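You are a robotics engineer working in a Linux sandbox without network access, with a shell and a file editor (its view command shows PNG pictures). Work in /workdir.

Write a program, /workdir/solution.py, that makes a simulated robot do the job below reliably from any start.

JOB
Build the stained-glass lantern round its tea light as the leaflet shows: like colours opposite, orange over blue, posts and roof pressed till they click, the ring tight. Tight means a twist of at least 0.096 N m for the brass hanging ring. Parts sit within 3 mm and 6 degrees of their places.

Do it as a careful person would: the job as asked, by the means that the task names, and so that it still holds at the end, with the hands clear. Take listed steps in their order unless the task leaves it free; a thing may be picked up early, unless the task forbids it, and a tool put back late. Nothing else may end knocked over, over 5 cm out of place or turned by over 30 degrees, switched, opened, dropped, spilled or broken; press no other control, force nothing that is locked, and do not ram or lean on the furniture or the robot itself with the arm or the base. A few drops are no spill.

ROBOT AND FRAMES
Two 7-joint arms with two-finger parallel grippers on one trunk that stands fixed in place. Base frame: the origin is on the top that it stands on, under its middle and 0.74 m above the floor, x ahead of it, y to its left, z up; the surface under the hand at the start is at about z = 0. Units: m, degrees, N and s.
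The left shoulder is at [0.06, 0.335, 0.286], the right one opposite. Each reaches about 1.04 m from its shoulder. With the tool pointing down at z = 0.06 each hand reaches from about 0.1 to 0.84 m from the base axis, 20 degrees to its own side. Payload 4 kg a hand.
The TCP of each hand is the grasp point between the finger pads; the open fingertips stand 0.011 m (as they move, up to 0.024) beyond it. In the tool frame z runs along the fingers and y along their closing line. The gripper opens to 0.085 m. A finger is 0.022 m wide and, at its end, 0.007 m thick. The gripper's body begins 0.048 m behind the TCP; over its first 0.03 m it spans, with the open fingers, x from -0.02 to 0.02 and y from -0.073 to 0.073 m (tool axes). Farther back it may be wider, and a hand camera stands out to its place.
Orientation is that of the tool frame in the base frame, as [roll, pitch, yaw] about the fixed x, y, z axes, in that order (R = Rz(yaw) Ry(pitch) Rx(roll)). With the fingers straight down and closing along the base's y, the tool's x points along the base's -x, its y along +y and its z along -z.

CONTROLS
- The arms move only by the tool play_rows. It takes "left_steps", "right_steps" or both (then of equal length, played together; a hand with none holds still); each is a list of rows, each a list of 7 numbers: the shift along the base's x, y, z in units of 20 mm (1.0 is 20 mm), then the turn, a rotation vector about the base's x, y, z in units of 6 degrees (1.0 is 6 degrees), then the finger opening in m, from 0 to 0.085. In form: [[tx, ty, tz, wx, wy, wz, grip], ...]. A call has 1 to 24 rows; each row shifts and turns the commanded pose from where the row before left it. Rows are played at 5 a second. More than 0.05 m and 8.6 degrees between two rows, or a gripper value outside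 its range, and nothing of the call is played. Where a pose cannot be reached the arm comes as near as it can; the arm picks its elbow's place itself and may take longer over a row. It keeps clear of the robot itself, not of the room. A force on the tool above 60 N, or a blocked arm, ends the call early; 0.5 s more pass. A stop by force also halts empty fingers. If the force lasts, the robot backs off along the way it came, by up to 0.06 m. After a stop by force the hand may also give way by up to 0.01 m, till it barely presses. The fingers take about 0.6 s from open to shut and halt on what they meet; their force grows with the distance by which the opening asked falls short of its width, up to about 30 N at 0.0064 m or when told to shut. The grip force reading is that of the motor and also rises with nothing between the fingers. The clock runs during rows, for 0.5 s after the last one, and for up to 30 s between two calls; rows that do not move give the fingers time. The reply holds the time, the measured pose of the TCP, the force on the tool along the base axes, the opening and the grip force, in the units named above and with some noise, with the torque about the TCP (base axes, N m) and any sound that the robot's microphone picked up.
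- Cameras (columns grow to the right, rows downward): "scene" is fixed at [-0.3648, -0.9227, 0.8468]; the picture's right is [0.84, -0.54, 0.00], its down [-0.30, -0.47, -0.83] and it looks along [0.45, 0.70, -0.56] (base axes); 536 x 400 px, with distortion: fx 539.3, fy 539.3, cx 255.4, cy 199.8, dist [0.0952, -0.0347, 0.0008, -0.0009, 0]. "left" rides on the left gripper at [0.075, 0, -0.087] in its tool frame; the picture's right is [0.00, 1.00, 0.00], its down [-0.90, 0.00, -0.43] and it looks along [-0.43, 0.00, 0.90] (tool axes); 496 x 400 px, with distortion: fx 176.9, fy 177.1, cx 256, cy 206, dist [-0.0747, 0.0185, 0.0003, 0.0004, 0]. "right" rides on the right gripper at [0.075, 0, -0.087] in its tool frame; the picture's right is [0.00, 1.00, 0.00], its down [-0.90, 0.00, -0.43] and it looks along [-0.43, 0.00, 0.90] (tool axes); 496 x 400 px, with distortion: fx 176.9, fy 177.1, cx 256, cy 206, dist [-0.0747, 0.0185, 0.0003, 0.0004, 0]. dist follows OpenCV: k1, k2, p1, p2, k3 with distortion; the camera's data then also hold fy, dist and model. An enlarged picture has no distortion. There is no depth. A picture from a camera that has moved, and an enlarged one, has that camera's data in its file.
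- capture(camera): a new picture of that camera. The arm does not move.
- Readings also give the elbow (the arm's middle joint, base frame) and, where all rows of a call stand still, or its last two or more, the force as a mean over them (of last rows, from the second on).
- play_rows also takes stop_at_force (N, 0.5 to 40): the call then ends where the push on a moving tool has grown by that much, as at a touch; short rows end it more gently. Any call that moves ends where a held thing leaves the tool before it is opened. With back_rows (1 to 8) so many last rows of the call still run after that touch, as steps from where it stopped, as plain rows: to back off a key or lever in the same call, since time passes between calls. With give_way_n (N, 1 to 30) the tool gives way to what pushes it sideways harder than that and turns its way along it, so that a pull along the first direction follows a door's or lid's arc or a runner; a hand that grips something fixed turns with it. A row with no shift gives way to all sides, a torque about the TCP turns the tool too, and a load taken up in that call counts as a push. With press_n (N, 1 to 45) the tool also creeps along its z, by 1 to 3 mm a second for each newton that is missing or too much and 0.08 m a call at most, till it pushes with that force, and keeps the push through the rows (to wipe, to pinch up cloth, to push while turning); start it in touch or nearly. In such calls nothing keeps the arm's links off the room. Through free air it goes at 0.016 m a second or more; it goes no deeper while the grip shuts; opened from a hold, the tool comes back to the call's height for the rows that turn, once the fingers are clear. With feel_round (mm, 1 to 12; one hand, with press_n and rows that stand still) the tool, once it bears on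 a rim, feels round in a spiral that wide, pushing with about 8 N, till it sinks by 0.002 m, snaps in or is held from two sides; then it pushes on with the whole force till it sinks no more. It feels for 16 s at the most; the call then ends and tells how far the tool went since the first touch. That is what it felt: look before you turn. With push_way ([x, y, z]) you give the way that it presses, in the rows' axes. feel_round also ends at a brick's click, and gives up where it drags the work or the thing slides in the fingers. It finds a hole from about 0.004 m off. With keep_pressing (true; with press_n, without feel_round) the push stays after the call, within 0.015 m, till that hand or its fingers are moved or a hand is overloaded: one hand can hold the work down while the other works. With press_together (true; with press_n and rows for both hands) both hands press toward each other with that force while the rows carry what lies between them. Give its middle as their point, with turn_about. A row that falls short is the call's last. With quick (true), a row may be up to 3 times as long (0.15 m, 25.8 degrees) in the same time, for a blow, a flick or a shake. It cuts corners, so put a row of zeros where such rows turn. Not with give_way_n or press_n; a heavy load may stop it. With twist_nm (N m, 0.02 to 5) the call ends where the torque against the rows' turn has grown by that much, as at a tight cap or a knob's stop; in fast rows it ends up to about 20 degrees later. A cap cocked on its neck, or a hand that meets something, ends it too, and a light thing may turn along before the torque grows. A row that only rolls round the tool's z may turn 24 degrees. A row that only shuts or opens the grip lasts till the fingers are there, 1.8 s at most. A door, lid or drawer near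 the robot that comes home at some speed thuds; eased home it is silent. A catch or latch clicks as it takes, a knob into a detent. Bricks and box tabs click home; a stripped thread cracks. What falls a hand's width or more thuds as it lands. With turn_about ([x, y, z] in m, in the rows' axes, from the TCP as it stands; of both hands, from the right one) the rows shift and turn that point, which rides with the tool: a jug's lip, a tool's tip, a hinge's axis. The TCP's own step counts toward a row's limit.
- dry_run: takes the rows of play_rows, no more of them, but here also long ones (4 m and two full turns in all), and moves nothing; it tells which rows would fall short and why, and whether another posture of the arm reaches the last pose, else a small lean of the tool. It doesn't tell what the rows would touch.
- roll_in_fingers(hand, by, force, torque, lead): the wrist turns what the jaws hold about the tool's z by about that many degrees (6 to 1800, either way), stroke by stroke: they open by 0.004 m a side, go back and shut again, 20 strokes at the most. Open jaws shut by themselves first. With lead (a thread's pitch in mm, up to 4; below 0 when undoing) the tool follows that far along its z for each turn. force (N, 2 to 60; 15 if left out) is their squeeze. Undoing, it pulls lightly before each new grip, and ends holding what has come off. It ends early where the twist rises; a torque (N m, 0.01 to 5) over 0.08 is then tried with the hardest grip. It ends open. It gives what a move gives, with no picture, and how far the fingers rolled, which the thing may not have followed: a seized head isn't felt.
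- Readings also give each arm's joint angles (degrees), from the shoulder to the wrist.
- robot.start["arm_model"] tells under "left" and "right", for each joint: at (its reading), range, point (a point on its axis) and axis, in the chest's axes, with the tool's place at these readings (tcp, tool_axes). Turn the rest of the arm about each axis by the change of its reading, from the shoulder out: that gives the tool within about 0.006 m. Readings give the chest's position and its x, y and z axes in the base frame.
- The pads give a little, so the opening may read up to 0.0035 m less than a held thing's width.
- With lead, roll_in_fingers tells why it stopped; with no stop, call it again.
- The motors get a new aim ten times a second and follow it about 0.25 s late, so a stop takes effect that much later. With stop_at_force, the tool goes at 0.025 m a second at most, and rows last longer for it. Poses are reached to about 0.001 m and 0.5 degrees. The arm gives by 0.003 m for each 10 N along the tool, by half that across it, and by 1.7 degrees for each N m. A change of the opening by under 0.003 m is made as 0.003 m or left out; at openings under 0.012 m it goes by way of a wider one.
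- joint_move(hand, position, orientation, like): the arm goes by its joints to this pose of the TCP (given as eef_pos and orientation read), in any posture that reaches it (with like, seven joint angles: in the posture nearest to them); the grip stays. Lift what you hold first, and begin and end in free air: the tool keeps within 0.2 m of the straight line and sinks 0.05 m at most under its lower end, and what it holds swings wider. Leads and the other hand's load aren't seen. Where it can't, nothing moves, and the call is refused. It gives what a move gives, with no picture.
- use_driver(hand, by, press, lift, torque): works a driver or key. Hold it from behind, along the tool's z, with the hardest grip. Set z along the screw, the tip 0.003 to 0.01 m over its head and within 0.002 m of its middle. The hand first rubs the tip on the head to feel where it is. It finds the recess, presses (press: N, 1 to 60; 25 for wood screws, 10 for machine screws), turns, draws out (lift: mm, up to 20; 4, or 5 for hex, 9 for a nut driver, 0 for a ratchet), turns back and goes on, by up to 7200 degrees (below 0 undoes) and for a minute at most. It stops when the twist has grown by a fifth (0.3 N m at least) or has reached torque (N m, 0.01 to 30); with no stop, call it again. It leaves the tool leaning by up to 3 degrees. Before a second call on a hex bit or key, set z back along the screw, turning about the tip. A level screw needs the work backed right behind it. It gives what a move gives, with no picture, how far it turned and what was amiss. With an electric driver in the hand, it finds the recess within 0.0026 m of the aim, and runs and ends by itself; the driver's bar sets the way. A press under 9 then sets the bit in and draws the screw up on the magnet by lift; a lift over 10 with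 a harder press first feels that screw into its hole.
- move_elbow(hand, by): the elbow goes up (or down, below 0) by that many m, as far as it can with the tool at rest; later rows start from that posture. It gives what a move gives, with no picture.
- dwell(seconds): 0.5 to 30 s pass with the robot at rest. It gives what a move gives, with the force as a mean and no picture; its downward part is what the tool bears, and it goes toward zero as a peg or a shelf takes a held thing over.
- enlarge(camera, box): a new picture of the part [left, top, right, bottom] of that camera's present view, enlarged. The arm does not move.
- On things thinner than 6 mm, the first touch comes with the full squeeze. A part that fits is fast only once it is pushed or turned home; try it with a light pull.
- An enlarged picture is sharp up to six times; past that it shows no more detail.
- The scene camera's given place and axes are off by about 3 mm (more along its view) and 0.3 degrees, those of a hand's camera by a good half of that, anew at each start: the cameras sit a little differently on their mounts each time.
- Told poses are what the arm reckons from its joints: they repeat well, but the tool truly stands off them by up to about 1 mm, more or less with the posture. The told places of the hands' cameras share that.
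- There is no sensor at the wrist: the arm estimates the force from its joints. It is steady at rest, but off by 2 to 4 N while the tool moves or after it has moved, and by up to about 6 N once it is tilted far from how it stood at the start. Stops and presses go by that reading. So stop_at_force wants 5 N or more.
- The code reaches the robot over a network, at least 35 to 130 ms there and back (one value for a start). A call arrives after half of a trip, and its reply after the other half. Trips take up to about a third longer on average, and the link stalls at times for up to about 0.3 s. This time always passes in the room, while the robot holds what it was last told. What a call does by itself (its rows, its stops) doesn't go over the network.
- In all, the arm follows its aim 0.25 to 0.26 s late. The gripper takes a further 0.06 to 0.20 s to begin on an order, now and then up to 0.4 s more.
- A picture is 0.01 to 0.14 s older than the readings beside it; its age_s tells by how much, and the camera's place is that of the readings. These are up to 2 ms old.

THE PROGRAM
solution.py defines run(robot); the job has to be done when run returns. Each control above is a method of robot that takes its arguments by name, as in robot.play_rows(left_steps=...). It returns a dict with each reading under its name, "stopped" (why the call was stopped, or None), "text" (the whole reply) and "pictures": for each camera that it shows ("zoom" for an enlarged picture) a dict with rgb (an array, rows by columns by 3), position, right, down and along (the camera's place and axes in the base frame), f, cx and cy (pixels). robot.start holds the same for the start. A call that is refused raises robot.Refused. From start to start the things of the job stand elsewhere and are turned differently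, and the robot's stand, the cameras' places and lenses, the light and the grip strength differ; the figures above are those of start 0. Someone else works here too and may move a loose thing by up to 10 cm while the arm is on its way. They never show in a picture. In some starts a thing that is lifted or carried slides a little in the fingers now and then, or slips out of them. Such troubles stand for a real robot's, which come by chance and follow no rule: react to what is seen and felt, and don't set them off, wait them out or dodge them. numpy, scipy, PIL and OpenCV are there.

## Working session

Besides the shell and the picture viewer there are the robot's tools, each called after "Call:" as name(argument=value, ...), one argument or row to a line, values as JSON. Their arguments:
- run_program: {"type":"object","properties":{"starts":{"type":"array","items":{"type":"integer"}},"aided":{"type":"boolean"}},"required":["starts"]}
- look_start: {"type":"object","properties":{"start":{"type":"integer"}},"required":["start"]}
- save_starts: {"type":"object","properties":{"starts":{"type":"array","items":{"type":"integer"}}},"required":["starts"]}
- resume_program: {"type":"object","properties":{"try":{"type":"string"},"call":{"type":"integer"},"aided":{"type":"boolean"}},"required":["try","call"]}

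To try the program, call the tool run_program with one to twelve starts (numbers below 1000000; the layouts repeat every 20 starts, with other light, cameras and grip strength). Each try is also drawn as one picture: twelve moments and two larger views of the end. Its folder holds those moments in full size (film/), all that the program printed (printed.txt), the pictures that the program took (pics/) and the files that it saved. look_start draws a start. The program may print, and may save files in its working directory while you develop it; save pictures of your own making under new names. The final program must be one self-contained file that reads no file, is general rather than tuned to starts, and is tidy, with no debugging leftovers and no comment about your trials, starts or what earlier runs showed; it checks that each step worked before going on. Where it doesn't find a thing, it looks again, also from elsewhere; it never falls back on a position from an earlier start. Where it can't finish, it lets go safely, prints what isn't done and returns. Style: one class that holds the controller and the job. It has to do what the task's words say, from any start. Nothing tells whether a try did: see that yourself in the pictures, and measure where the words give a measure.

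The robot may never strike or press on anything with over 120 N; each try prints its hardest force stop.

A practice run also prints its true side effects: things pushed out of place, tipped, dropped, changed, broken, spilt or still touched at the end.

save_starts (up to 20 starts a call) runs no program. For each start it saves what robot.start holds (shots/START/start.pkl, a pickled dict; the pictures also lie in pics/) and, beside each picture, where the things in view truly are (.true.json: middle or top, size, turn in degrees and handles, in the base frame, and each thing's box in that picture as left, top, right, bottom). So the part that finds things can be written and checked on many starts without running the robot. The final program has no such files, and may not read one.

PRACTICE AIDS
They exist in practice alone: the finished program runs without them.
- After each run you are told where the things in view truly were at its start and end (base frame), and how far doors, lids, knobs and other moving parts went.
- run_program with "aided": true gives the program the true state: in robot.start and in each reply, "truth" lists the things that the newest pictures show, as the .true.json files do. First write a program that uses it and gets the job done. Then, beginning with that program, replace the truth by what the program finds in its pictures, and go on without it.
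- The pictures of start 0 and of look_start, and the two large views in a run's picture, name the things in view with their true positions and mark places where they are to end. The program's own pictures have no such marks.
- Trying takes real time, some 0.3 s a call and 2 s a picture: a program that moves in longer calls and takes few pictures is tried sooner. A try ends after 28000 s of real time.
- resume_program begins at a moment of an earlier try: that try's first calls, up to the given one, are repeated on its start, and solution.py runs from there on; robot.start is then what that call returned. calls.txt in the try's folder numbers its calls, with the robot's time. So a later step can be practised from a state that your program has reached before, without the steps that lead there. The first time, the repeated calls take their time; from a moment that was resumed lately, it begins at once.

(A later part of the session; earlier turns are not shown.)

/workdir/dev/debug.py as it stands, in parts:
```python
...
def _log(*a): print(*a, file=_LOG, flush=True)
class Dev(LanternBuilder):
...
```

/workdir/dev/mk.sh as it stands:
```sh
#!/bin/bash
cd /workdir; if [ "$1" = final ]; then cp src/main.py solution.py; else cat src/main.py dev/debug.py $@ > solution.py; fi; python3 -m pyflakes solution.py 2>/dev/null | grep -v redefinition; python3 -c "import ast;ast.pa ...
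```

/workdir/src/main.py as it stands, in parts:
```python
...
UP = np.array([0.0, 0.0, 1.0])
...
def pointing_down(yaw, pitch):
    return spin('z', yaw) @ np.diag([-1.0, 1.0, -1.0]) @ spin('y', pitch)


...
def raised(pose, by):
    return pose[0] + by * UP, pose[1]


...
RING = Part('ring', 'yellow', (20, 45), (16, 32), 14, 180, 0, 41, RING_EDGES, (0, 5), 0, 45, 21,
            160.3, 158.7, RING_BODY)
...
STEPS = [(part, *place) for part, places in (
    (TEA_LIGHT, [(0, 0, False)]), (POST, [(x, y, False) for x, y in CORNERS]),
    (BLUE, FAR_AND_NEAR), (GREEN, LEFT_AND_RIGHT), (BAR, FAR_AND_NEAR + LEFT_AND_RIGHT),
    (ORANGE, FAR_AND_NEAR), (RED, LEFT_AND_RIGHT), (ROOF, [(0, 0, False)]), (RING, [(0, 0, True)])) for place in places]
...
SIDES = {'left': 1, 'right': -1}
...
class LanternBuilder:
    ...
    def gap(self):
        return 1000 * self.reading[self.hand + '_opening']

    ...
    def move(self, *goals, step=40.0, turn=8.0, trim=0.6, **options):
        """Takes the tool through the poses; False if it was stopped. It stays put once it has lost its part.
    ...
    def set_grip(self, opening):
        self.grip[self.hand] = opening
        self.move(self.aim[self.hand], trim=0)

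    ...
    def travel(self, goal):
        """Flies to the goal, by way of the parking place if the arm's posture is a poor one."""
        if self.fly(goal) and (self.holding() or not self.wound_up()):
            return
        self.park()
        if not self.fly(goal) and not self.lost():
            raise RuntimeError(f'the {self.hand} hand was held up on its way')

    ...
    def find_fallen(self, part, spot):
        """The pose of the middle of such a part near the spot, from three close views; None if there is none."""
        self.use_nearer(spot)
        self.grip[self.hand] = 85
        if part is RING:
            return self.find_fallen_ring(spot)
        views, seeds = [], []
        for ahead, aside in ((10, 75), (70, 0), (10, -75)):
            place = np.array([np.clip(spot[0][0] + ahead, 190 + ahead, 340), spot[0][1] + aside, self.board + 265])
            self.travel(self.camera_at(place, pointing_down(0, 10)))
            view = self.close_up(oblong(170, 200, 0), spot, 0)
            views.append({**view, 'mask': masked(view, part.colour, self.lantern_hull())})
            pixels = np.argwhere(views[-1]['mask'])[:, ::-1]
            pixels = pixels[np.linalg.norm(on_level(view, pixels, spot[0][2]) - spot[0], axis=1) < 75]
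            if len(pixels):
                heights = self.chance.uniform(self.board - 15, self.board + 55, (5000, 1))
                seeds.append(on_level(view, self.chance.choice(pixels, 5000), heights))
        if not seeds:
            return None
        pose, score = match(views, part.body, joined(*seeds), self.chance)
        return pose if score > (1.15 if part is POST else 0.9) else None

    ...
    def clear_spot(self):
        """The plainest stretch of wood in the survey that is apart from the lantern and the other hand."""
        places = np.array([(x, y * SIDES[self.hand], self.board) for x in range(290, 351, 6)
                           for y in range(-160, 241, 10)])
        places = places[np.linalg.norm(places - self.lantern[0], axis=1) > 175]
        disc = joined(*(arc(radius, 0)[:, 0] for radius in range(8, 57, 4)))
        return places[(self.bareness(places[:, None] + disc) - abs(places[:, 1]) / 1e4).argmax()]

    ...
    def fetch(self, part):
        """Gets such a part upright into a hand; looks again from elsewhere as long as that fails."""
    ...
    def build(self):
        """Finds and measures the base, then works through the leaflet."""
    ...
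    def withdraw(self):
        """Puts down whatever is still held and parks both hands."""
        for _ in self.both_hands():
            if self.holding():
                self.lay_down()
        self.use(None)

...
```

```bash
cd /workdir; sed -n 900,1375p src/main.py
```

```text
        part, load = self.part, self.load()
        view = self.close_up(part.edges, load, 9)
        seen, self.clarity = fit(view, part.edges, load, {ALONG: 4, ACROSS: 1.5})
        if self.clarity > CLEAR:
            self.hold = compose(inverse(seen), self.tool())
        if part in PANES:
            self.ends = compose(inverse(self.tool()), settle(view, pane_ends(part.top), self.load(), END_SPANS)[0])

    def pane_unmoved(self, rigour):
        """Whether the held pane's ends are seen where they were when it was gripped, by so many ever finer tests.

        The camera sees the pane edge-on, so it can tell that it has slid but not how it now lies."""
        ends, before = pane_ends(self.part.top), compose(self.tool(), self.ends)
        view = self.close_up(self.part.edges, self.load(), 9)
        clarity = support(view, *drawn(view, ends, before)[:2]).reshape(2, -1).mean(1).min()
        shift = np.linalg.norm(settle(view, ends, before, END_SPANS)[0][0] - before[0])
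        covered = share(view, self.part.colour, ends * [0.96, 0.4, 1], before) > 0.8
        return all((covered, clarity > 0.07, shift < 0.6)[:rigour])

    def check_slide(self, rigour=3):
        """Whether it is known how the part sits in the fingers; allows for a slide or swivel that can be measured."""
        part, load = self.part, self.load()
        if part in PANES:
            return self.pane_unmoved(rigour)
        view = self.close_up(part.edges, load, 12)
        seen, clarity = fit(view, part.edges, load, {ACROSS: 1.5})
        swivel = {YAW: 20} if part in (ROOF, RING) else {}
        slides = [fit(view, part.edges, raised(load, -by), {ACROSS: 1.5, HEIGHT: 6, **swivel})
                  for by in np.arange(5, depth(part), 10)]
        slid, slid_clarity = max(slides, key=lambda found: found[1])
        shift, twist = difference(load, slid)
        if (shift[2] < -1.2 or abs(twist[2]) > 1.5) and slid_clarity > clarity + 0.06:
            print(f'The {part.name} has slid in the fingers.')
            seen, clarity = slid, slid_clarity
            if part is BAR:
                seen, clarity = settle(view, part.edges, slid, {ALONG: 2, ACROSS: 1.5, HEIGHT: 4, TILT: 8})
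        if clarity > CLEAR:
            self.hold = compose(inverse(seen), self.tool())
        return clarity > max(CLEAR, 0.6 * self.clarity)

    def sight(self, x, y, yaw, rise):
        """With the camera straight over the part's place, measures the lantern there; False if it isn't seen."""
        part = self.part
        mark, spans = POST_TOPS, dict.fromkeys((ALONG, ACROSS), 4 + rise / 3)
        if part is TEA_LIGHT:
            mark = BASE_EDGES
        elif part is POST:
            mark = SOCKET + (x, y, 0)
        elif part is ROOF:
            mark = NEAR_POST_TOPS
        elif part is RING:
            mark = ROOF_EDGES + (0, 0, ROOF_SEAT)
        if part not in (POST, RING):
            spans[YAW] = 1.5 + rise / 15
        middle = compose(self.lantern, upright(x, y, 0))[0] if part is POST else self.lantern[0]
        over = compose(compose(self.lantern, upright(x, y, part.entry + hover(part) + rise, yaw)), self.hold)
        self.travel(at_height(self.camera_at(middle, over[1]), over[0][2]))
        seen = not self.lost() and self.measure(mark, self.lantern, spans)
        self.lantern = seen or self.lantern
        return bool(seen)

    def in_place(self, part, goal):
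        """Whether a picture shows the part at its goal; looks again from higher up if not.

        Of panes and bars only the long sides count, as their ends lie in the posts' dark grooves."""
        edges, spans = part.edges, {ALONG: 5, ACROSS: 5}
        if part in RACKED:
            edges, spans = edges[abs(edges[..., 0]).max(1) < 32], {ACROSS: 5}
        for rise in (0, 30, 60):
            if rise:
                self.move(raised(self.aim[self.hand], 30))
            seen = self.measure(edges, goal, spans)
            if seen and distance(seen, goal) < 3:
                return True
        return False

    # ------------------------------------------------------------ handling

    def close_on(self, part, pose):
        """Comes down on the part under the hand and shuts the fingers; False if something is in the way."""
        self.move(compose(pose, grip_on(part, headroom(part))))
        if part is BAR:
            pose = at_height(pose, max(pose[0][2], self.board + 6.5))
        if not self.move(compose(pose, grip_on(part, 3)), step=5, stop_at_force=10):
            return False
        self.move(compose(pose, grip_on(part)))
        self.set_grip(0)
        return self.holding()

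    def take_up(self, part, pose):
        """Notes how the gripped part sits and draws it out of its rack; False if it didn't come along."""
        offset, axes = compose(inverse(pose), self.tool())
        self.part = part
        self.hold = offset * [1, 0, 1], pointing_down(0, np.degrees(np.arcsin(-axes[0, 2])))
        if not self.lost():
            self.check_hold()
        lift = max(27, (part.entry - part.seat + 5) * (distance(pose, self.lantern) < 70))
        return self.move(raised(self.aim[self.hand], lift), step=5) and not self.lost()

    def pick(self, part, pose):
        if self.close_on(part, pose) and self.take_up(part, pose):
            return True
        self.let_go(part)
        return False

    def let_go(self, part):
        if self.lost():
            print(f'The {part.name} has slipped out of the fingers.')
        self.part = None
        self.set_grip(part.opening)
        self.move(raised(self.aim[self.hand], headroom(part) - 3), step=8)

    def renew_hold(self):
        """Stands the held post or pane on a clear spot, which tells how far it hangs down.

        A pane also rights itself there between the opened fingers."""
        part, spot = self.part, upright(*self.clear_spot())
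        self.travel(compose(raised(spot, hover(part)), self.hold))
        self.sink(self.board - (12 if part is POST else 1), step=2, stop_at_force=7)
        if self.lost():
            return
        if self.load()[0][2] > self.board + 2:
            print(f'The {part.name} has slid in the fingers.')
        if part is POST:
            spot = at_height(self.load(), self.board)
        else:
            self.part = None
            self.set_grip(part.opening)
            self.move(*2 * [compose(spot, grip_on(part))], step=5)
            self.set_grip(0)
        self.take_up(part, spot)

    def lay_down(self):
        """Lowers whatever is in the hand onto a clear spot, lets go and gives the spot; a pane is tipped over."""
        self.part = None
        on_edge = self.gap() < 3.6
        spot = self.clear_spot(), pointing_down(0 if on_edge else 90 * SIDES[self.hand], 0)
        self.travel(at_height(spot, self.ceiling + 100))
        self.move(raised(spot, 125))
        self.move(raised(spot, finger_reach(self.gap())), step=4, trim=0, stop_at_force=7)
        self.set_grip(min(self.gap() + 14, 85))
        aside = np.array([0, 35 * on_edge * np.sign(spot[0][1] - self.lantern[0][1]), 12])
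        self.move((self.aim[self.hand][0] + aside, spot[1]), at_height(spot, self.ceiling), step=10)
        return upright(*spot[0] + aside)

    def set_down(self, part, yaw):
        """Lowers a part that is held as planned till it stands on a clear spot."""
        spot = upright(*self.clear_spot(), yaw)
        self.travel(compose(spot, grip_on(part, HOVER)))
        self.move(compose(spot, grip_on(part, -2)), step=2, trim=0, stop_at_force=7)

    def shift_clear(self, part, pose):
        """Takes the tea light, or the ring by its loop, with a leaning hand to where it is easy to pick up."""
        leaning = part._replace(tips=(-2, part.top / 2), pitch=20)
        pose = upright(*pose[0], wrap(heading(pose), 90))
        self.travel(compose(pose, grip_on(leaning, headroom(leaning))))
        if self.close_on(leaning, pose):
            self.set_down(leaning, heading(pose))
        self.let_go(leaning)

    def has_room(self, grasp):
        """Whether the hand's body stays off the bench and the lantern on its way to this grasp."""
        tools = [backed((grasp.middle, grasp.axes), by) for by in (8, 50, 100)]
        hull = (joined(*(place + HAND_HULL @ axes.T for place, axes in tools)) - self.lantern[0]) @ self.lantern[1]
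        top = self.ceiling - 17 - self.lantern[0][2]
        return (hull[:, 2] > np.where(abs(hull[:, :2]).max(1) < 56, top, 5)).all()

    def grab(self, grasp):
        """Feels its way down round a fallen part and lifts it; None if it was blocked, False if it missed."""
        self.use(grasp.hand)
        opening = self.grip[self.hand] = min(grasp.width + 13, 85)
        deepest = backed((grasp.middle, grasp.axes), finger_reach(opening) - 7)
        above = backed(deepest, max(30, (grasp.middle[2] - self.ceiling) / grasp.axes[2, 2]))
        if not self.fly(above):
            self.park()
            return None
        if self.move(backed(deepest, 18), step=5, trim=0, stop_at_force=8):
            self.move(deepest, step=2, trim=0, stop_at_force=8)
        held = None
        if np.linalg.norm(self.tool()[0] - deepest[0]) < 12 + 11 * abs(grasp.axes[2, 0]):
            self.set_grip(max(grasp.width - 8, 0))
            held = (abs(self.gap() - grasp.width) < np.clip(grasp.width / 2, 2, 7)
                    and self.move(backed(self.aim[self.hand], 25), step=4, trim=0, stop_at_force=14))
            self.set_grip(0 if held else opening)
        self.move(above, at_height(above, self.ceiling + 80), step=20)
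        return held and self.holding()

    def hand_over(self, part):
        """Holds the part by its ends up to the other hand, which takes it as it would from its rack.

        The ring is passed on by its loop, so it is only stood up, to be picked up afresh."""
        giver, side = self.hand, SIDES[self.hand]
        taker, = set(SIDES) - {giver}
        offered = HANDOVER, spin('x', 45 * side)
        sideways = side_height(part) * UP, pointing_down(90 * side, 90)
        self.travel(compose(offered, backed(sideways, finger_reach(self.gap()) - 4)))
        if not self.holding():
            return False
        self.hand = taker
        pose = self.inspect(part, offered, 0.7 * CLEAR)
        taken = pose and self.close_on(part, pose)
        if not taken:
            self.set_grip(part.opening)
            self.move(compose(pose or offered, grip_on(part, headroom(part) + 10)))
            self.use(giver)
            self.lay_down()
            return False
        self.hand = giver
        self.set_grip(min(self.gap() + 14, 85))
        self.move(backed(self.aim[giver], 70), step=15)
        self.use(taker)
        if not self.take_up(part, pose):
            self.lay_down()
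            return False
        if part is LOOP:
            self.set_down(part, 0)
            self.let_go(part)
        elif part is not BAR:
            self.renew_hold()
        return part is not LOOP

    def grab_somehow(self, part, pose, failed):
        """Tries the best grasps on a fallen part and gives the one that holds it; None if none does."""
        options = list(filter(self.has_room, grasps(part, pose)))
        for _ in range(4 * bool(options)):
            grasp = min(options, key=lambda grasp: grasp.cost + sum(kinship(grasp, other) for other in failed))
            held = self.grab(grasp)
            if held:
                return grasp
            failed += [grasp] * (2 if held is None else 1)
            if held is not None:
                break
        return None

    def retrieve(self, part, failed):
        """Takes up a part that has fallen over; True if that leaves it upright in a hand.

        One that can't be taken by its ends where it lies is first moved to a clear spot."""
        pose = next(filter(None, (self.find_fallen(part, spot) for spot in self.fallen_spots(part))), None)
        for _ in range(3):
            if not pose:
                break
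            if part in RACKED and abs(pose[1][2, 0]) < 0.09 and (part is BAR or abs(pose[1][2, 2]) > 0.99):
                foot = self.board + part.rest * (pose[0][2] - part.top / 2 > self.board + 5)
                standing = self.inspect(part, upright(*pose[0][:2], foot, heading(pose)))
                if standing and self.pick(part, standing):
                    return True
            grasp = self.grab_somehow(part, pose, failed)
            if not grasp or grasp.proper and abs(self.gap() - grasp.width) < 3:
                return bool(grasp) and self.hand_over(LOOP if part is RING else part)
            pose = self.find_fallen(part, self.lay_down())
        return False

    def fetch(self, part):
        """Gets such a part upright into a hand; looks again from elsewhere as long as that fails."""
        failed, misses = [], 0
        for viewpoint in [None] + 2 * VIEWPOINTS:
            try:
                if viewpoint:
                    self.survey(*viewpoint)
                pose = self.find(part, misses)
                if pose and part in (TEA_LIGHT, RING) and (cramped(pose) or part is RING and misses):
                    self.shift_clear(part, pose)
                    misses = 0
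                elif pose:
                    if self.pick(part, pose):
                        return
                    misses += 1
                if part.body and viewpoint and self.retrieve(part, failed):
                    return
            except RuntimeError:
                self.withdraw()
        raise RuntimeError(f'no {part.name} could be found and picked up')

    def carry(self, *poses, **options):
        """Takes the held part through the poses."""
        return self.move(*(compose(pose, self.hold) for pose in poses), **options)

    def line_up(self, entry):
        """Comes down to just over the entry in small steps, making up what the foot misses sideways."""
        self.carry(raised(entry, 7), step=10)
        bias = np.zeros(3)
        for count, rise in enumerate((4.5, 2.8, 1.5, 2.5, 1.5, 2.5, 1.5)):
            miss = (self.load()[0] - entry[0]) * [1, 1, 0]
            if count in (3, 5) and np.linalg.norm(miss) < 0.3:
                break
            bias -= 0.6 * miss * (count > 0)
            self.carry(raised((entry[0] + bias, entry[1]), rise), trim=0)

    def sink(self, z, **options):
        """Lowers the held part's foot straight down towards this height; gives how far it stays above it."""
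        foot = compose(self.aim[self.hand], inverse(self.hold))[0][2]
        self.move(raised(self.aim[self.hand], z - foot), trim=0, **options)
        return self.load()[0][2] - z

    def insert(self, goal, rigour):
        """Feeds the held part into its place and down to its seat; False if it won't go."""
        part = self.part
        entry = raised(goal, part.entry - part.seat)
        for nudge in NUDGES:
            self.carry(raised(entry, hover(part)))
            if self.lost() or not self.check_slide(rigour):
                return False
            self.line_up(compose(entry, upright(*nudge, 0)))
            if self.sink(entry[0][2] - 3, step=1) < 1.5 or part is RING:
                break
        else:
            return False
        if part is ROOF:
            return not self.catch_open()
        start, snaps = self.aim[self.hand], self.snaps
        overshoot, shortfall = (2, 6) if part in (POST, RING) else (0, 2.5)
        for nudge in NUDGES:
            if any(nudge):
                self.move(at_height((start[0] + goal[1] @ (*nudge, 0), start[1]), self.tool()[0][2] + 2), trim=0)
            seated = self.sink(goal[0][2] - overshoot, step=4, stop_at_force=8) < shortfall
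            if seated or part is RING or part is POST and self.snaps > snaps:
                return True
        return False

    def secure(self, goal, snaps):
        """Makes the seated part fast in the way that it takes; False if no catch is heard beyond so many snaps.

        The roof is let go before it is pressed, so that it centres itself and doesn't lever a post out."""
        part = self.part
        if part is RING:
            return self.start_thread(goal)
        if part not in (POST, ROOF):
            return True
        if part is ROOF:
            self.let_go(part)
            self.prod(raised(goal, part.top), ROOF_PUSH)
        elif self.snaps == snaps:
            self.press(POST_PUSH)
        self.catches += self.snaps > snaps
        return self.snaps > snaps

    def reseat(self, newest):
        """Presses posts that have popped out home again; once the roof is on, through the top of the newest part."""
        tops, push = [newest], ROOF_PUSH
        if self.catches <= len(CORNERS):
            tops = [compose(self.lantern, upright(x, y, POST_TOP)) for x, y in CORNERS[:self.catches]]
            push = POST_PUSH
        for top in 3 * sorted(tops, key=lambda top: distance(top, newest)):
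            if self.catch_open():
                self.prod(top, push)

    def start_thread(self, goal):
        """Gives the ring half a turn under a light push; True if a light pull then finds it fast."""
        foot = at_height(goal, self.load()[0][2] - 1.2)
        self.carry(foot, screwed(foot, 90), screwed(foot, 180), trim=0)
        height = self.tool()[0][2]
        self.move(at_height(self.aim[self.hand], height + 2.5), trim=0)
        fast = self.tool()[0][2] - height < 1.0
        self.ease_off()
        return fast

    def loop_lead(self, guess, span):
        """By how much the ring's loop is turned anticlockwise from the hand."""
        load = self.load()
        seen = self.measure(LOOP_EDGES, turned(load, guess), {ALONG: 3, ACROSS: 2.5, YAW: span})
        return wrap(heading(seen) - heading(load), 180) if seen else None

    def tighten(self, goal):
        """Screws the ring down till the pads, at their hardest grip, slip round on its nut.

        That takes over twice the twist asked for. The loop must not be jammed against the pads,
        so they grip some way back, and a picture after each step shows whether it has followed."""
        foot = screwed(goal, 180)
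        self.part, self.hold = None, grip_on(RING)
        yaw, lead, stalls = -180, 0, 0
        for _ in range(70):
            if lead is None or lead > 12 - RING_LEAD or yaw - RING_STEP < -200:
                self.set_grip(RING.opening)
                lead = self.loop_lead(0, 90) if lead is None else lead
                back = wrap(yaw + (lead or 0) + RING_LEAD + 65, 180) - 65 - yaw
                self.carry(foot, turned(foot, back / 2), turned(foot, back), turn=22)
                foot, yaw = turned(foot, back), yaw + back
                if lead is None:
                    continue
                self.set_grip(0)
                lead = -RING_LEAD
            self.carry(foot, screwed(foot, RING_STEP), turn=16, trim=0)
            foot, yaw = screwed(foot, RING_STEP), yaw - RING_STEP
            before, lead = lead, self.loop_lead(lead + RING_STEP / 2, 35)
            stalls = stalls + 1 if lead is not None and lead - before > RING_STEP * 2 / 3 else 0
            if stalls == 2:
                return True
        return False

    def place(self, x, y, across):
        """Takes the held part to its place and makes it fast there; gives that place, or None if it failed."""
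        part = self.part
        yaw = 90 * SIDES[self.hand] * across + 90 * (part is RING)
        for attempt in range(12 if part in PANES else 3):
            seen = self.sight(x, y, yaw, 15 * (attempt % 3))
            goal, snaps = compose(self.lantern, upright(x, y, part.seat, yaw)), self.snaps
            if seen and self.insert(goal, rigour=3 - attempt // 3) and self.secure(goal, snaps) and not self.lost():
                return goal
            if self.holding():
                self.sink(goal[0][2] + part.entry - part.seat + hover(part), step=5)
            if not self.holding() or part is ROOF and self.catch_open():
                break
            if part in (POST, *PANES):
                self.renew_hold()
            else:
                self.check_slide()
                self.check_hold()
        if self.holding():
            self.lay_down()
            self.reseat(raised(goal, part.top))
            return None
        if distance(self.tool(), goal) < 40:
            self.spots.setdefault(part.name, []).insert(0, goal)
        self.let_go(part)
        return None

    def mount_part(self, part, x, y, across):
        """One step of the leaflet, with the checks that the part is in place and that every catch still holds."""
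        for _ in range(4):
            self.fetch(part)
            goal = self.place(x, y, across)
            if goal:
                break
        else:
            raise RuntimeError(f'the {part.name} would not go into its place')
        fast = part is not RING or self.tighten(goal)
        self.let_go(part)
        if not fast:
            raise RuntimeError('the ring was not seen to get tight')
        self.ceiling = max(self.ceiling, goal[0][2] + part.top + 25)
        if part is not RING and not self.in_place(part, goal):
            raise RuntimeError(f'the {part.name} is not to be seen in its place')
        self.reseat(raised(goal, part.top))
        if self.catch_open():
            raise RuntimeError('a catch has come open')

    def build(self):
        """Finds and measures the base, then works through the leaflet."""
        for viewpoint in VIEWPOINTS:
            self.survey(*viewpoint)
            base = self.find(BASE)
            if base:
                break
        else:
            raise RuntimeError('the base was not to be seen')
        for _ in self.both_hands():
            base = self.feel_base(base)
        self.lantern = upright(*base[0], wrap(heading(base), 90))
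        self.board = base[0][2] - BASE_HEIGHT
        self.ceiling = base[0][2] + POST_TOP + 25
        self.spots = {part.name: self.likely_spots(part) for part in RACKED}
        for step in STEPS:
            self.mount_part(*step)
            self.done += 1

    def withdraw(self):
        """Puts down whatever is still held and parks both hands."""
        for _ in self.both_hands():
            if self.holding():
                self.lay_down()
        self.use(None)

    def run(self):
        """Builds as far as it can; whatever happens, it ends with empty hands and says what is not done."""
        for stage in (self.build, self.withdraw):
            try:
                stage()
            except Exception as trouble:
                print(f'Stopped: {trouble}.')
        missing = ', '.join(step[0].name for step in STEPS[self.done:])
        print(f'Not done: {missing}.' if missing else 'The lantern is built.')


def run(robot):
    LanternBuilder(robot).run()
```

```bash
cd /workdir; cat dev/debug.py; cat dev/h3.py; cat dev/ev.sh dev/l.sh; ls runs | tail -30; ls dev
```

```text
# ======== development layer
import pickle as _pickle, traceback as _tb
np.set_printoptions(precision=2, suppress=True, linewidth=200)
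_fit = fit; _STEPS = list(STEPS)
_LAST = {}
def fit(view, edges, pose, spans):
    found, q = _fit(view, edges, pose, spans)
    if view is _LAST.get('view'):
        self = _LAST['dev']
        self.rec.update(edges=edges, guess=pose, spans=spans, found=found, q=q)
        self.rec.setdefault('fits', []).append((edges, pose, spans, found, q))
        _pickle.dump(self.rec, open(self.name + '.pkl', 'wb'))
        _log(f'  M {self.name} q={q:.2f} at {found[0]} yaw {heading(found):.1f} change {_rel(pose, found)}')
    return found, q
_match = match
def match(views, body, seeds, chance):
    P, q = _match(views, body, seeds, chance)
    self = _LAST['dev']; ims = []
    for v in views:
        im = np.ascontiguousarray(v['rgb'][:, :, ::-1])
        for a, b in project(v, P[0] + body[0] @ P[1].T):
            cv2.line(im, tuple((a * 16).astype(int)), tuple(((a + b) * 8).astype(int)), (255, 255, 0), 1, cv2.LINE_AA, 4)
        ims.append(im[:390, :480])
    cv2.imwrite(f'match{self.n:03d}.png', np.hstack(ims))
    T = min(self.reading.get('truth') or [{'centre': [0, 0, 0]}], key=lambda t: np.linalg.norm(1000 * np.array(t['centre']) - P[0]))
    _log(f'  R match{self.n:03d} q {q:.2f} at {P[0]} tilt {np.degrees(np.arccos(P[1][2, 2])):.0f} yaw {heading(P):.0f} | truth {T.get("name")} {T["centre"]} yaw {T.get("yaw")} tilt {T.get("tilt")}')
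    return P, q
def _rel(a, b):
    d = compose(inverse(a), b); return np.r_[d[0], np.degrees(Rotation.from_matrix(d[1]).as_rotvec())]
_LOG = open('log.txt', 'w')
def _log(*a): print(*a, file=_LOG, flush=True)
class Dev(LanternBuilder):
    n = 0; calls = 0; where = ()
    clicks = property(lambda self: self.snaps - self.pops)
    def call(self, control, **a):
        r = super().call(control, **a); self.calls += 1
        h = self.hand; L = self.reading
        if control == 'enlarge': self.raw = r['pictures']['zoom']
        else:
            rows = a.get(h + '_steps', [])
            foot = ''
            if self.part: foot = f'foot {self.load()[0]} rot {np.degrees(Rotation.from_matrix(self.load()[1]).as_rotvec())}'
            _log(f'    #{self.calls} t{L["t"]} {"/".join(self.where[1:])} {h[0]} n{len(rows)} tcp {self.tool()[0]} {foot} F{L[h + "_wrist_force"]} Tz {L[h + "_torque"][2]} op {1000 * L[h + "_opening"]:.1f} J {np.round(L[h + "_joint angles"]).astype(int)} Ez {1000 * L[h + "_elbow"][2]:.0f}')
        if r.get('heard') or (r.get('stopped') and 'as much as was asked' not in r['stopped']):
            _log(f'  !! #{self.calls} t{L["t"]} step {self.done} {"/".join(self.where)} heard={r.get("heard")} clicks={self.clicks} stopped={r.get("stopped")}')
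        return r
    def picture(self, box):
        v = super().picture(box); self.n += 1
        self.name = f'p{self.n:03d}_{self.done:02d}_{self.where[-1] if self.where else ""}'
        cv2.imwrite(self.name + '.png', self.raw['rgb'][:, :, ::-1])
        self.rec = {'pic': {k: x for k, x in self.raw.items() if k != 'rgb'}, 'camera': v['camera'], 'tool': self.tool(), 'hand': self.hand,
                    'hold': self.hold if self.part else None, 'part': _STEPS[min(self.done, 18)][0].name, 'truth': self.reading.get('truth'), 'lantern': self.lantern}
        self.rec['wood'] = self.wood[self.hand]; v['rgb'] = self.raw['rgb']
        _pickle.dump(self.rec, open(self.name + '.pkl', 'wb'))
        return v
    def close_up(self, *a):
        v = super().close_up(*a); _LAST['view'] = v; _LAST['dev'] = self
        return v
def _wrap(name):
    f = getattr(LanternBuilder, name)
    def g(self, *a, **k):
        self.where += (name,)
        if name == 'mount_part':
            _log(f'== step {self.done} {a[0].name} {a[1:]} call {self.calls} t {self.reading["t"]}')
            _pickle.dump({k: v for k, v in vars(self).items() if k in ('aim', 'grip', 'mount', 'hand', 'lantern', 'board', 'ceiling', 'snaps', 'pops', 'catches', 'done', 'calls', 'n', 'wood', 'lens')}, open(f'state{self.done:02d}.pkl', 'wb'))
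        try:
            h0 = self.hold
            r = f(self, *a, **k)
            if name == 'check_slide' and abs(h0[0][2] - self.hold[0][2]) > 0.5: _log(f'  !! #{self.calls} step {self.done} slide {self.hold[0][2] - h0[0][2]:.1f}')
            if name == 'check_slide' and abs(heading(h0) - heading(self.hold)) % 360 > 1 and abs(heading(h0) - heading(self.hold)) < 359: _log(f'  !! #{self.calls} step {self.done} swivel {wrap(heading(self.hold) - heading(h0), 360):.1f}')
            if r is False or (r is None and name == 'inspect'): _log(f'  !! #{self.calls} step {self.done} {name} -> {r}')
            if name in ('prod', 'loop_lead'): _log(f'  R {name} {r}')
            if name == 'clear_spot': _log(f'  R clear_spot {r}')
            if name == 'grab': _log(f'  R grab -> {r}: cost {a[0].cost:.1f} {a[0].hand} at {a[0].middle} z {a[0].axes[:, 2]} y {a[0].axes[:, 1]} x {a[0].axes[:, 0]} w {a[0].width:.0f} proper {a[0].proper}')
            if name in ('hand_over', 'retrieve', 'fetch', 'lay_down', 'renew_hold'): _log(f'  R {name} -> {r if name != "lay_down" else r[0]} #{self.calls} t {self.reading["t"]}')
            if name == 'sink': _log(f'  S sink left {r:.1f}')
            return r
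        finally:
            self.where = self.where[:-1]
    setattr(Dev, name, g)
for _n in [n for n in vars(LanternBuilder) if callable(getattr(LanternBuilder, n)) and n not in
           ('__init__', 'call', 'tool', 'load', 'lost', 'wound_up', 'catch_open', 'fly', 'close_up', 'shift_camera', 'both_hands', 'rows_to', 'move', 'picture', 'measure', 'camera_at', 'carry', 'run', 'build', 'likely_spots', 'gap', 'lantern_hull', 'blobs', 'use_nearer', 'has_room', 'holding', 'fallen_spots')]:
    _wrap(_n)
def run(robot):
    d = Dev(robot)
    try:
        d.run()
    except Exception:
        print(_tb.format_exc())
    print('t', d.reading['t'], 'calls', d.calls, 'pictures', d.n, 'clicks', d.clicks)


# ======== practice: tip the ring over near its place and fetch it again
def run(robot):
    d = Dev(robot)
    rng = np.random.default_rng(int(abs(robot.start['left_eef_pos'][0]) * 1e5) % 1000 + SALT)
    del STEPS[:]
    STEPS.extend([(RING, 0, 0, True)] * 19)
    d.mount_part = lambda *a: None
    def ring():
        d.picture([0, 0, 495, 399])
        return [(t['centre'], t.get('yaw'), t.get('tilt')) for t in d.reading.get('truth') or [] if 'ring' in t['name']]
    try:
        d.build(); d.done = 18
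        d.fetch(RING)
        for k in range(CYCLES):
            spot = np.array([rng.uniform(270, 340), rng.uniform(120, 300), d.board + rng.uniform(60, 110)])
            if d.hand == 'right':
                d.lay_down(); d.survey(*VIEWPOINTS[0]); d.fetch(RING)
            d.travel((spot, pointing_down(rng.uniform(40, 130), rng.uniform(35, 55))))
            d.part = None; d.set_grip(45); d.move(raised(d.aim[d.hand], 60))
            d.spots['ring'] = []
            _log(f'  !! DROP cycle {k} #{d.calls}')
            d.fetch(RING)
            print('cycle', k, 'ok', d.hand, d.calls, 'load', d.load()[0].round(), ring())
        d.withdraw()
    except Exception:
        print(_tb.format_exc()[-300:])
#!/bin/bash
for d in "$@"; do echo "### $d"; grep -E '!!|R (match|grab|hand_over|lay_down|renew_hold)' $d/log.txt | grep -v "heard=.*snap.* stopped=None" | grep -vE 'retrieve -> False|sight -> False|inspect -> None' | sed -E 's/mount_part\///; s/; the commanded.*//; s/ y \[.*\] w/ w/; s/ +/ /g; s/grooved lantern //; s/heard=None //' | cut -c1-${W:-170}; done
#!/bin/bash
# l.sh run from to
awk -v a=$2 -v b=$3 '/^    #/{n=substr($1,2)+0} n>=a && n<=b' runs/$1/log.txt | sed -E 's/ t[0-9.]+ / /; s/ J \[.*//; s/ Tz [-0-9.]+//; s/ +/ /g; s/(place|fetch|retrieve|mount_part)\///g; s/\[ /[/g; s/ \]/]/g' | cut -c1-${W:-150}
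039_start10
039_start13
039_start2
039_start4
039_start5
039_start9
040_start600
040_start601
040_start602
040_start603
040_start604
040_start605
040_start606
040_start607
040_start608
040_start609
040_start610
040_start611
041_start612
041_start613
041_start614
041_start615
041_start616
041_start617
041_start618
041_start619
041_start620
041_start621
041_start622
041_start623
base.py
debug.py
dig.sh
e1.py
e10.py
e11.py
e12.py
e13.py
e14.py
e2.py
e3.py
e4.py
e5.py
e6.py
e7.py
e8.py
e9.py
est.py
est2.py
ev.sh
geo.py
h1.py
h2.py
h3.py
h4.py
h5.py
l.sh
lens_0.pkl
lens_1.pkl
lens_10.pkl
lens_11.pkl
lens_12.pkl
lens_13.pkl
lens_14.pkl
lens_15.pkl
lens_16.pkl
lens_17.pkl
lens_18.pkl
lens_19.pkl
lens_2.pkl
lens_3.pkl
lens_4.pkl
lens_5.pkl
lens_6.pkl
lens_7.pkl
lens_8.pkl
lens_9.pkl
lying.py
mk.sh
mot.py
o1.py
r1.py
sheet.py
sl.py
sl2.py
sl3.py
t.py
v.py
vt.py
```

```bash
cd /workdir; cat > dev/h6.py <<'EOF'


# ======== practice: the robot lays the ring on its side at some place and heading, then fetches it from there
def run(robot):
    d = Dev(robot)
    rng = np.random.default_rng(int(abs(robot.start['left_eef_pos'][0]) * 1e5) % 1000 + SALT)
    del STEPS[:]
    try:
        d.build(); d.done = 18
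        d.fetch(RING)
        d.ceiling = 215.5; d.catches = d.snaps = 5; d.pops = 0
        for k in range(CYCLES):
            if d.hand == 'left' and rng.random() < 0.7:
                spot = np.array([rng.uniform(280, 340), rng.uniform(250, 360), d.board + 42])
            else:
                spot = d.clear_spot() + 42 * UP
            yaw = SIDES[d.hand] * rng.uniform(20, 130)
            d.travel((spot + 80 * UP, pointing_down(yaw, 62)))
            d.move((spot, pointing_down(yaw, 62)), step=8, stop_at_force=8)
            d.part = None; d.set_grip(45); d.move(raised(d.aim[d.hand], 80), step=10)
            d.spots['ring'] = []
            _log(f'  !! DROP cycle {k} #{d.calls} at {spot} yaw {yaw:.0f}')
            c = d.calls
            d.fetch(RING)
            print('cycle', k, 'ok', d.hand, d.calls - c, 'calls; gap', round(d.gap(), 1), 'q', round(d.clarity, 2))
        d.withdraw()
    except Exception:
        print(_tb.format_exc()[-300:])
SALT, CYCLES = 1, 2
EOF
python3 - <<'EOF'
import re
p='/workdir/dev/debug.py'
s=open(p).read()
if 'find_fallen_ring' not in s:
    s=s.replace("""            if name == 'sink':""","""            if name == 'find_fallen_ring':
                T = [t for t in self.reading.get('truth') or [] if 'ring' in t['name']]
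                _log(f'  R match ring {self.name} q {self.rec["q"]:.2f} -> {r and r[0]} axis {r and r[1][:, 2]} | truth {[(t["centre"], t.get("yaw"), t.get("tilt")) for t in T]}')
            if name == 'sink':""")
    open(p,'w').write(s)
EOF
dev/mk.sh dev/h6.py
```

```text
(no output)
```

Call:
run_program(
  starts=[700,701,702,703,704,705],
  aided=true,
)

```text
start 700: the program ran to its end; ended at 613 s after 268 calls; force stops 1, the hardest at 60 N; side effects: none; picture: runs/042_start700/film.png
truly, at the start (base frame, m): white tea light middle [0.32, 0.2, 0.023], turned -90.0 degrees; tall blue pane middle [0.213, 0.065, 0.045], turned 0.0 degrees; grey glazing bar middle [0.213, 0.245, 0.028], turned 0.0 degrees; short orange pane middle [0.213, -0.165, 0.035], turned 0.0 degrees; tall blue pane middle [0.213, 0.11, 0.045], turned 0.0 degrees; grey glazing bar middle [0.213, 0.285, 0.028], turned 0.0 degrees; short orange pane middle [0.213, -0.21, 0.035], turned 0.0 degrees; tall green pane middle [0.213, 0.155, 0.045], turned 0.0 degrees; grey glazing bar middle [0.213, 0.325, 0.028], turned 0.0 degrees; short red pane middle [0.213, -0.255, 0.035], turned 0.0 degrees; tall green pane middle [0.213, 0.2, 0.045], turned 0.0 degrees; grey glazing bar middle [0.213, 0.365, 0.028], turned 0.0 degrees; short red pane middle [0.213, -0.3, 0.035], turned 0.0 degrees; grooved lantern post middle [0.273, -0.365, 0.073], turned -90.0 degrees; grooved lantern post middle [0.273, -0.425, 0.073], turned -90.0 degrees; grooved lantern post middle [0.217, -0.365, 0.073], turned -90.0 degrees
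truly, at the end (base frame, m): white tea light middle [0.32, 0.2, 0.023], turned -90.0 degrees; tall blue pane middle [0.213, 0.065, 0.045], turned 0.0 degrees; grey glazing bar middle [0.213, 0.245, 0.028], turned 0.0 degrees; short orange pane middle [0.213, -0.165, 0.035], turned 0.0 degrees; tall blue pane middle [0.213, 0.11, 0.045], turned 0.0 degrees; grey glazing bar middle [0.213, 0.285, 0.028], turned 0.0 degrees; short orange pane middle [0.213, -0.21, 0.035], turned 0.0 degrees; tall green pane middle [0.213, 0.155, 0.045], turned 0.0 degrees; grey glazing bar middle [0.213, 0.325, 0.028], turned 0.0 degrees; short red pane middle [0.213, -0.255, 0.035], turned 0.0 degrees; tall green pane middle [0.213, 0.2, 0.045], turned 0.0 degrees; grey glazing bar middle [0.213, 0.365, 0.028], turned 0.0 degrees; short red pane middle [0.213, -0.3, 0.035], turned 0.0 degrees; grooved lantern post middle [0.273, -0.365, 0.073], turned -90.0 degrees; grooved lantern post middle [0.273, -0.425, 0.073], turned -90.0 degrees; grooved lantern post middle [0.217, -0.365, 0.073], turned -90.0 degrees
ile "solution.py", line 1494, in run
    d.fetch(RING)
    ~~~~~~~^^^^^^
  File "solution.py", line 1445, in g
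    r = f(self, *a, **k)
  File "solution.py", line 1172, in fetch
    raise RuntimeError(f'no {part.name} could be found and picked up')
RuntimeError: no ring could be found and picked up

start 701: the program ran to its end; ended at 450 s after 210 calls; force stops 1, the hardest at 60 N; side effects: none; picture: runs/042_start701/film.png
truly, at the start (base frame, m): white tea light middle [0.32, 0.2, 0.023], turned -90.0 degrees; tall blue pane middle [0.213, 0.065, 0.045], turned 0.0 degrees; grey glazing bar middle [0.213, 0.245, 0.028], turned 0.0 degrees; short orange pane middle [0.213, -0.165, 0.035], turned 0.0 degrees; tall blue pane middle [0.213, 0.11, 0.045], turned 0.0 degrees; grey glazing bar middle [0.213, 0.285, 0.028], turned 0.0 degrees; short orange pane middle [0.213, -0.21, 0.035], turned 0.0 degrees; tall green pane middle [0.213, 0.155, 0.045], turned 0.0 degrees; grey glazing bar middle [0.213, 0.325, 0.028], turned 0.0 degrees; short red pane middle [0.213, -0.255, 0.035], turned 0.0 degrees; tall green pane middle [0.213, 0.2, 0.045], turned 0.0 degrees; grey glazing bar middle [0.213, 0.365, 0.028], turned 0.0 degrees; short red pane middle [0.213, -0.3, 0.035], turned 0.0 degrees; grooved lantern post middle [0.273, -0.365, 0.073], turned -90.0 degrees; grooved lantern post middle [0.273, -0.425, 0.073], turned -90.0 degrees; grooved lantern post middle [0.217, -0.365, 0.073], turned -90.0 degrees
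truly, at the end (base frame, m): white tea light middle [0.32, 0.2, 0.023], turned -90.0 degrees; tall blue pane middle [0.213, 0.065, 0.045], turned 0.0 degrees; grey glazing bar middle [0.213, 0.245, 0.028], turned 0.0 degrees; short orange pane middle [0.213, -0.165, 0.035], turned 0.0 degrees; tall blue pane middle [0.213, 0.11, 0.045], turned 0.0 degrees; grey glazing bar middle [0.213, 0.285, 0.028], turned 0.0 degrees; short orange pane middle [0.213, -0.21, 0.035], turned 0.0 degrees; tall green pane middle [0.213, 0.155, 0.045], turned 0.0 degrees; grey glazing bar middle [0.213, 0.325, 0.028], turned 0.0 degrees; short red pane middle [0.213, -0.255, 0.035], turned 0.0 degrees; tall green pane middle [0.213, 0.2, 0.045], turned 0.0 degrees; grey glazing bar middle [0.213, 0.365, 0.028], turned 0.0 degrees; short red pane middle [0.213, -0.3, 0.035], turned 0.0 degrees; grooved lantern post middle [0.273, -0.365, 0.073], turned -90.0 degrees; grooved lantern post middle [0.273, -0.425, 0.073], turned -90.0 degrees; grooved lantern post middle [0.217, -0.365, 0.073], turned -90.0 degrees
ile "solution.py", line 1494, in run
    d.fetch(RING)
    ~~~~~~~^^^^^^
  File "solution.py", line 1445, in g
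    r = f(self, *a, **k)
  File "solution.py", line 1172, in fetch
    raise RuntimeError(f'no {part.name} could be found and picked up')
RuntimeError: no ring could be found and picked up

start 702: the program ran to its end; ended at 406 s after 195 calls; force stops 1, the hardest at 60 N; side effects: none; picture: runs/042_start702/film.png
truly, at the start (base frame, m): white tea light middle [0.32, 0.2, 0.023], turned -90.0 degrees; tall blue pane middle [0.213, 0.065, 0.045], turned 0.0 degrees; grey glazing bar middle [0.213, 0.245, 0.028], turned 0.0 degrees; short orange pane middle [0.213, -0.165, 0.035], turned 0.0 degrees; tall blue pane middle [0.213, 0.11, 0.045], turned 0.0 degrees; grey glazing bar middle [0.213, 0.285, 0.028], turned 0.0 degrees; short orange pane middle [0.213, -0.21, 0.035], turned 0.0 degrees; tall green pane middle [0.213, 0.155, 0.045], turned 0.0 degrees; grey glazing bar middle [0.213, 0.325, 0.028], turned 0.0 degrees; short red pane middle [0.213, -0.255, 0.035], turned 0.0 degrees; tall green pane middle [0.213, 0.2, 0.045], turned 0.0 degrees; grey glazing bar middle [0.213, 0.365, 0.028], turned 0.0 degrees; short red pane middle [0.213, -0.3, 0.035], turned 0.0 degrees; grooved lantern post middle [0.273, -0.365, 0.073], turned -90.0 degrees; grooved lantern post middle [0.273, -0.425, 0.073], turned -90.0 degrees; grooved lantern post middle [0.217, -0.365, 0.073], turned -90.0 degrees
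truly, at the end (base frame, m): white tea light middle [0.32, 0.2, 0.023], turned -90.0 degrees; tall blue pane middle [0.213, 0.065, 0.045], turned 0.0 degrees; grey glazing bar middle [0.213, 0.245, 0.028], turned 0.0 degrees; short orange pane middle [0.213, -0.165, 0.035], turned 0.0 degrees; tall blue pane middle [0.213, 0.11, 0.045], turned 0.0 degrees; grey glazing bar middle [0.213, 0.285, 0.028], turned 0.0 degrees; short orange pane middle [0.213, -0.21, 0.035], turned 0.0 degrees; tall green pane middle [0.213, 0.155, 0.045], turned 0.0 degrees; grey glazing bar middle [0.213, 0.325, 0.028], turned 0.0 degrees; short red pane middle [0.213, -0.255, 0.035], turned 0.0 degrees; tall green pane middle [0.213, 0.2, 0.045], turned 0.0 degrees; grey glazing bar middle [0.213, 0.365, 0.028], turned 0.0 degrees; short red pane middle [0.213, -0.3, 0.035], turned 0.0 degrees; grooved lantern post middle [0.273, -0.365, 0.073], turned -90.0 degrees; grooved lantern post middle [0.273, -0.425, 0.073], turned -90.0 degrees; grooved lantern post middle [0.217, -0.365, 0.073], turned -90.0 degrees
ile "solution.py", line 1494, in run
    d.fetch(RING)
    ~~~~~~~^^^^^^
  File "solution.py", line 1445, in g
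    r = f(self, *a, **k)
  File "solution.py", line 1172, in fetch
    raise RuntimeError(f'no {part.name} could be found and picked up')
RuntimeError: no ring could be found and picked up

start 703: the program ran to its end; ended at 410 s after 189 calls; force stops 0; side effects: none; picture: runs/042_start703/film.png
truly, at the start (base frame, m): white tea light middle [0.32, 0.2, 0.023], turned -90.0 degrees; tall blue pane middle [0.213, 0.065, 0.045], turned 0.0 degrees; grey glazing bar middle [0.213, 0.245, 0.028], turned 0.0 degrees; short orange pane middle [0.213, -0.165, 0.035], turned 0.0 degrees; tall blue pane middle [0.213, 0.11, 0.045], turned 0.0 degrees; grey glazing bar middle [0.213, 0.285, 0.028], turned 0.0 degrees; short orange pane middle [0.213, -0.21, 0.035], turned 0.0 degrees; tall green pane middle [0.213, 0.155, 0.045], turned 0.0 degrees; grey glazing bar middle [0.213, 0.325, 0.028], turned 0.0 degrees; short red pane middle [0.213, -0.255, 0.035], turned 0.0 degrees; tall green pane middle [0.213, 0.2, 0.045], turned 0.0 degrees; grey glazing bar middle [0.213, 0.365, 0.028], turned 0.0 degrees; short red pane middle [0.213, -0.3, 0.035], turned 0.0 degrees; grooved lantern post middle [0.273, -0.365, 0.073], turned -90.0 degrees; grooved lantern post middle [0.273, -0.425, 0.073], turned -90.0 degrees; grooved lantern post middle [0.217, -0.365, 0.073], turned -90.0 degrees
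truly, at the end (base frame, m): white tea light middle [0.32, 0.2, 0.023], turned -90.0 degrees; tall blue pane middle [0.213, 0.065, 0.045], turned 0.0 degrees; grey glazing bar middle [0.213, 0.245, 0.028], turned 0.0 degrees; short orange pane middle [0.213, -0.165, 0.035], turned 0.0 degrees; tall blue pane middle [0.213, 0.11, 0.045], turned 0.0 degrees; grey glazing bar middle [0.213, 0.285, 0.028], turned 0.0 degrees; short orange pane middle [0.213, -0.21, 0.035], turned 0.0 degrees; tall green pane middle [0.213, 0.155, 0.045], turned 0.0 degrees; grey glazing bar middle [0.213, 0.325, 0.028], turned 0.0 degrees; short red pane middle [0.213, -0.255, 0.035], turned 0.0 degrees; tall green pane middle [0.213, 0.2, 0.045], turned 0.0 degrees; grey glazing bar middle [0.213, 0.365, 0.028], turned 0.0 degrees; short red pane middle [0.213, -0.3, 0.035], turned 0.0 degrees; grooved lantern post middle [0.273, -0.365, 0.073], turned -90.0 degrees; grooved lantern post middle [0.273, -0.425, 0.073], turned -90.0 degrees; grooved lantern post middle [0.217, -0.365, 0.073], turned -90.0 degrees
ile "solution.py", line 1494, in run
    d.fetch(RING)
    ~~~~~~~^^^^^^
  File "solution.py", line 1445, in g
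    r = f(self, *a, **k)
  File "solution.py", line 1172, in fetch
    raise RuntimeError(f'no {part.name} could be found and picked up')
RuntimeError: no ring could be found and picked up

start 704: the program ran to its end; ended at 422 s after 198 calls; force stops 0; side effects: none; picture: runs/042_start704/film.png
truly, at the start (base frame, m): white tea light middle [0.32, 0.2, 0.023], turned -90.0 degrees; tall blue pane middle [0.213, 0.065, 0.045], turned 0.0 degrees; grey glazing bar middle [0.213, 0.245, 0.028], turned 0.0 degrees; short orange pane middle [0.213, -0.165, 0.035], turned 0.0 degrees; tall blue pane middle [0.213, 0.11, 0.045], turned 0.0 degrees; grey glazing bar middle [0.213, 0.285, 0.028], turned 0.0 degrees; short orange pane middle [0.213, -0.21, 0.035], turned 0.0 degrees; tall green pane middle [0.213, 0.155, 0.045], turned 0.0 degrees; grey glazing bar middle [0.213, 0.325, 0.028], turned 0.0 degrees; short red pane middle [0.213, -0.255, 0.035], turned 0.0 degrees; tall green pane middle [0.213, 0.2, 0.045], turned 0.0 degrees; grey glazing bar middle [0.213, 0.365, 0.028], turned 0.0 degrees; short red pane middle [0.213, -0.3, 0.035], turned 0.0 degrees; grooved lantern post middle [0.273, -0.365, 0.073], turned -90.0 degrees; grooved lantern post middle [0.273, -0.425, 0.073], turned -90.0 degrees; grooved lantern post middle [0.217, -0.365, 0.073], turned -90.0 degrees
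truly, at the end (base frame, m): white tea light middle [0.32, 0.2, 0.023], turned -90.0 degrees; tall blue pane middle [0.213, 0.065, 0.045], turned 0.0 degrees; grey glazing bar middle [0.213, 0.245, 0.028], turned 0.0 degrees; short orange pane middle [0.213, -0.165, 0.035], turned 0.0 degrees; tall blue pane middle [0.213, 0.11, 0.045], turned 0.0 degrees; grey glazing bar middle [0.213, 0.285, 0.028], turned 0.0 degrees; short orange pane middle [0.213, -0.21, 0.035], turned 0.0 degrees; tall green pane middle [0.213, 0.155, 0.045], turned 0.0 degrees; grey glazing bar middle [0.213, 0.325, 0.028], turned 0.0 degrees; short red pane middle [0.213, -0.255, 0.035], turned 0.0 degrees; tall green pane middle [0.213, 0.2, 0.045], turned 0.0 degrees; grey glazing bar middle [0.213, 0.365, 0.028], turned 0.0 degrees; short red pane middle [0.213, -0.3, 0.035], turned 0.0 degrees; grooved lantern post middle [0.273, -0.365, 0.073], turned -90.0 degrees; grooved lantern post middle [0.273, -0.425, 0.073], turned -90.0 degrees; grooved lantern post middle [0.217, -0.365, 0.073], turned -90.0 degrees
ile "solution.py", line 1494, in run
    d.fetch(RING)
    ~~~~~~~^^^^^^
  File "solution.py", line 1445, in g
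    r = f(self, *a, **k)
  File "solution.py", line 1172, in fetch
    raise RuntimeError(f'no {part.name} could be found and picked up')
RuntimeError: no ring could be found and picked up

start 705: the program ran to its end; ended at 537 s after 259 calls; force stops 0; side effects: none; picture: runs/042_start705/film.png
truly, at the start (base frame, m): white tea light middle [0.32, 0.2, 0.023], turned -90.0 degrees; tall blue pane middle [0.213, 0.065, 0.045], turned 0.0 degrees; grey glazing bar middle [0.213, 0.245, 0.028], turned 0.0 degrees; short orange pane middle [0.213, -0.165, 0.035], turned 0.0 degrees; tall blue pane middle [0.213, 0.11, 0.045], turned 0.0 degrees; grey glazing bar middle [0.213, 0.285, 0.028], turned 0.0 degrees; short orange pane middle [0.213, -0.21, 0.035], turned 0.0 degrees; tall green pane middle [0.213, 0.155, 0.045], turned 0.0 degrees; grey glazing bar middle [0.213, 0.325, 0.028], turned 0.0 degrees; short red pane middle [0.213, -0.255, 0.035], turned 0.0 degrees; tall green pane middle [0.213, 0.2, 0.045], turned 0.0 degrees; grey glazing bar middle [0.213, 0.365, 0.028], turned 0.0 degrees; short red pane middle [0.213, -0.3, 0.035], turned 0.0 degrees; grooved lantern post middle [0.273, -0.365, 0.073], turned -90.0 degrees; grooved lantern post middle [0.273, -0.425, 0.073], turned -90.0 degrees; grooved lantern post middle [0.217, -0.365, 0.073], turned -90.0 degrees
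truly, at the end (base frame, m): white tea light middle [0.32, 0.2, 0.023], turned -90.0 degrees; tall blue pane middle [0.213, 0.065, 0.045], turned 0.0 degrees; grey glazing bar middle [0.213, 0.245, 0.028], turned 0.0 degrees; short orange pane middle [0.213, -0.165, 0.035], turned 0.0 degrees; tall blue pane middle [0.213, 0.11, 0.045], turned 0.0 degrees; grey glazing bar middle [0.213, 0.285, 0.028], turned 0.0 degrees; short orange pane middle [0.213, -0.21, 0.035], turned 0.0 degrees; tall green pane middle [0.213, 0.155, 0.045], turned 0.0 degrees; grey glazing bar middle [0.213, 0.325, 0.028], turned 0.0 degrees; short red pane middle [0.213, -0.255, 0.035], turned 0.0 degrees; tall green pane middle [0.213, 0.2, 0.045], turned 0.0 degrees; grey glazing bar middle [0.213, 0.365, 0.028], turned 0.0 degrees; short red pane middle [0.213, -0.3, 0.035], turned 0.0 degrees; grooved lantern post middle [0.273, -0.365, 0.073], turned -90.0 degrees; grooved lantern post middle [0.273, -0.425, 0.073], turned -90.0 degrees; grooved lantern post middle [0.217, -0.365, 0.073], turned -90.0 degrees
cycle 0 ok left 56 calls; gap 20.7 q 0.39
ile "solution.py", line 1494, in run
    d.fetch(RING)
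    ~~~~~~~^^^^^^
  File "solution.py", line 1445, in g
    r = f(self, *a, **k)
  File "solution.py", line 1172, in fetch
    raise RuntimeError(f'no {part.name} could be found and picked up')
RuntimeError: no ring could be found and picked up
```

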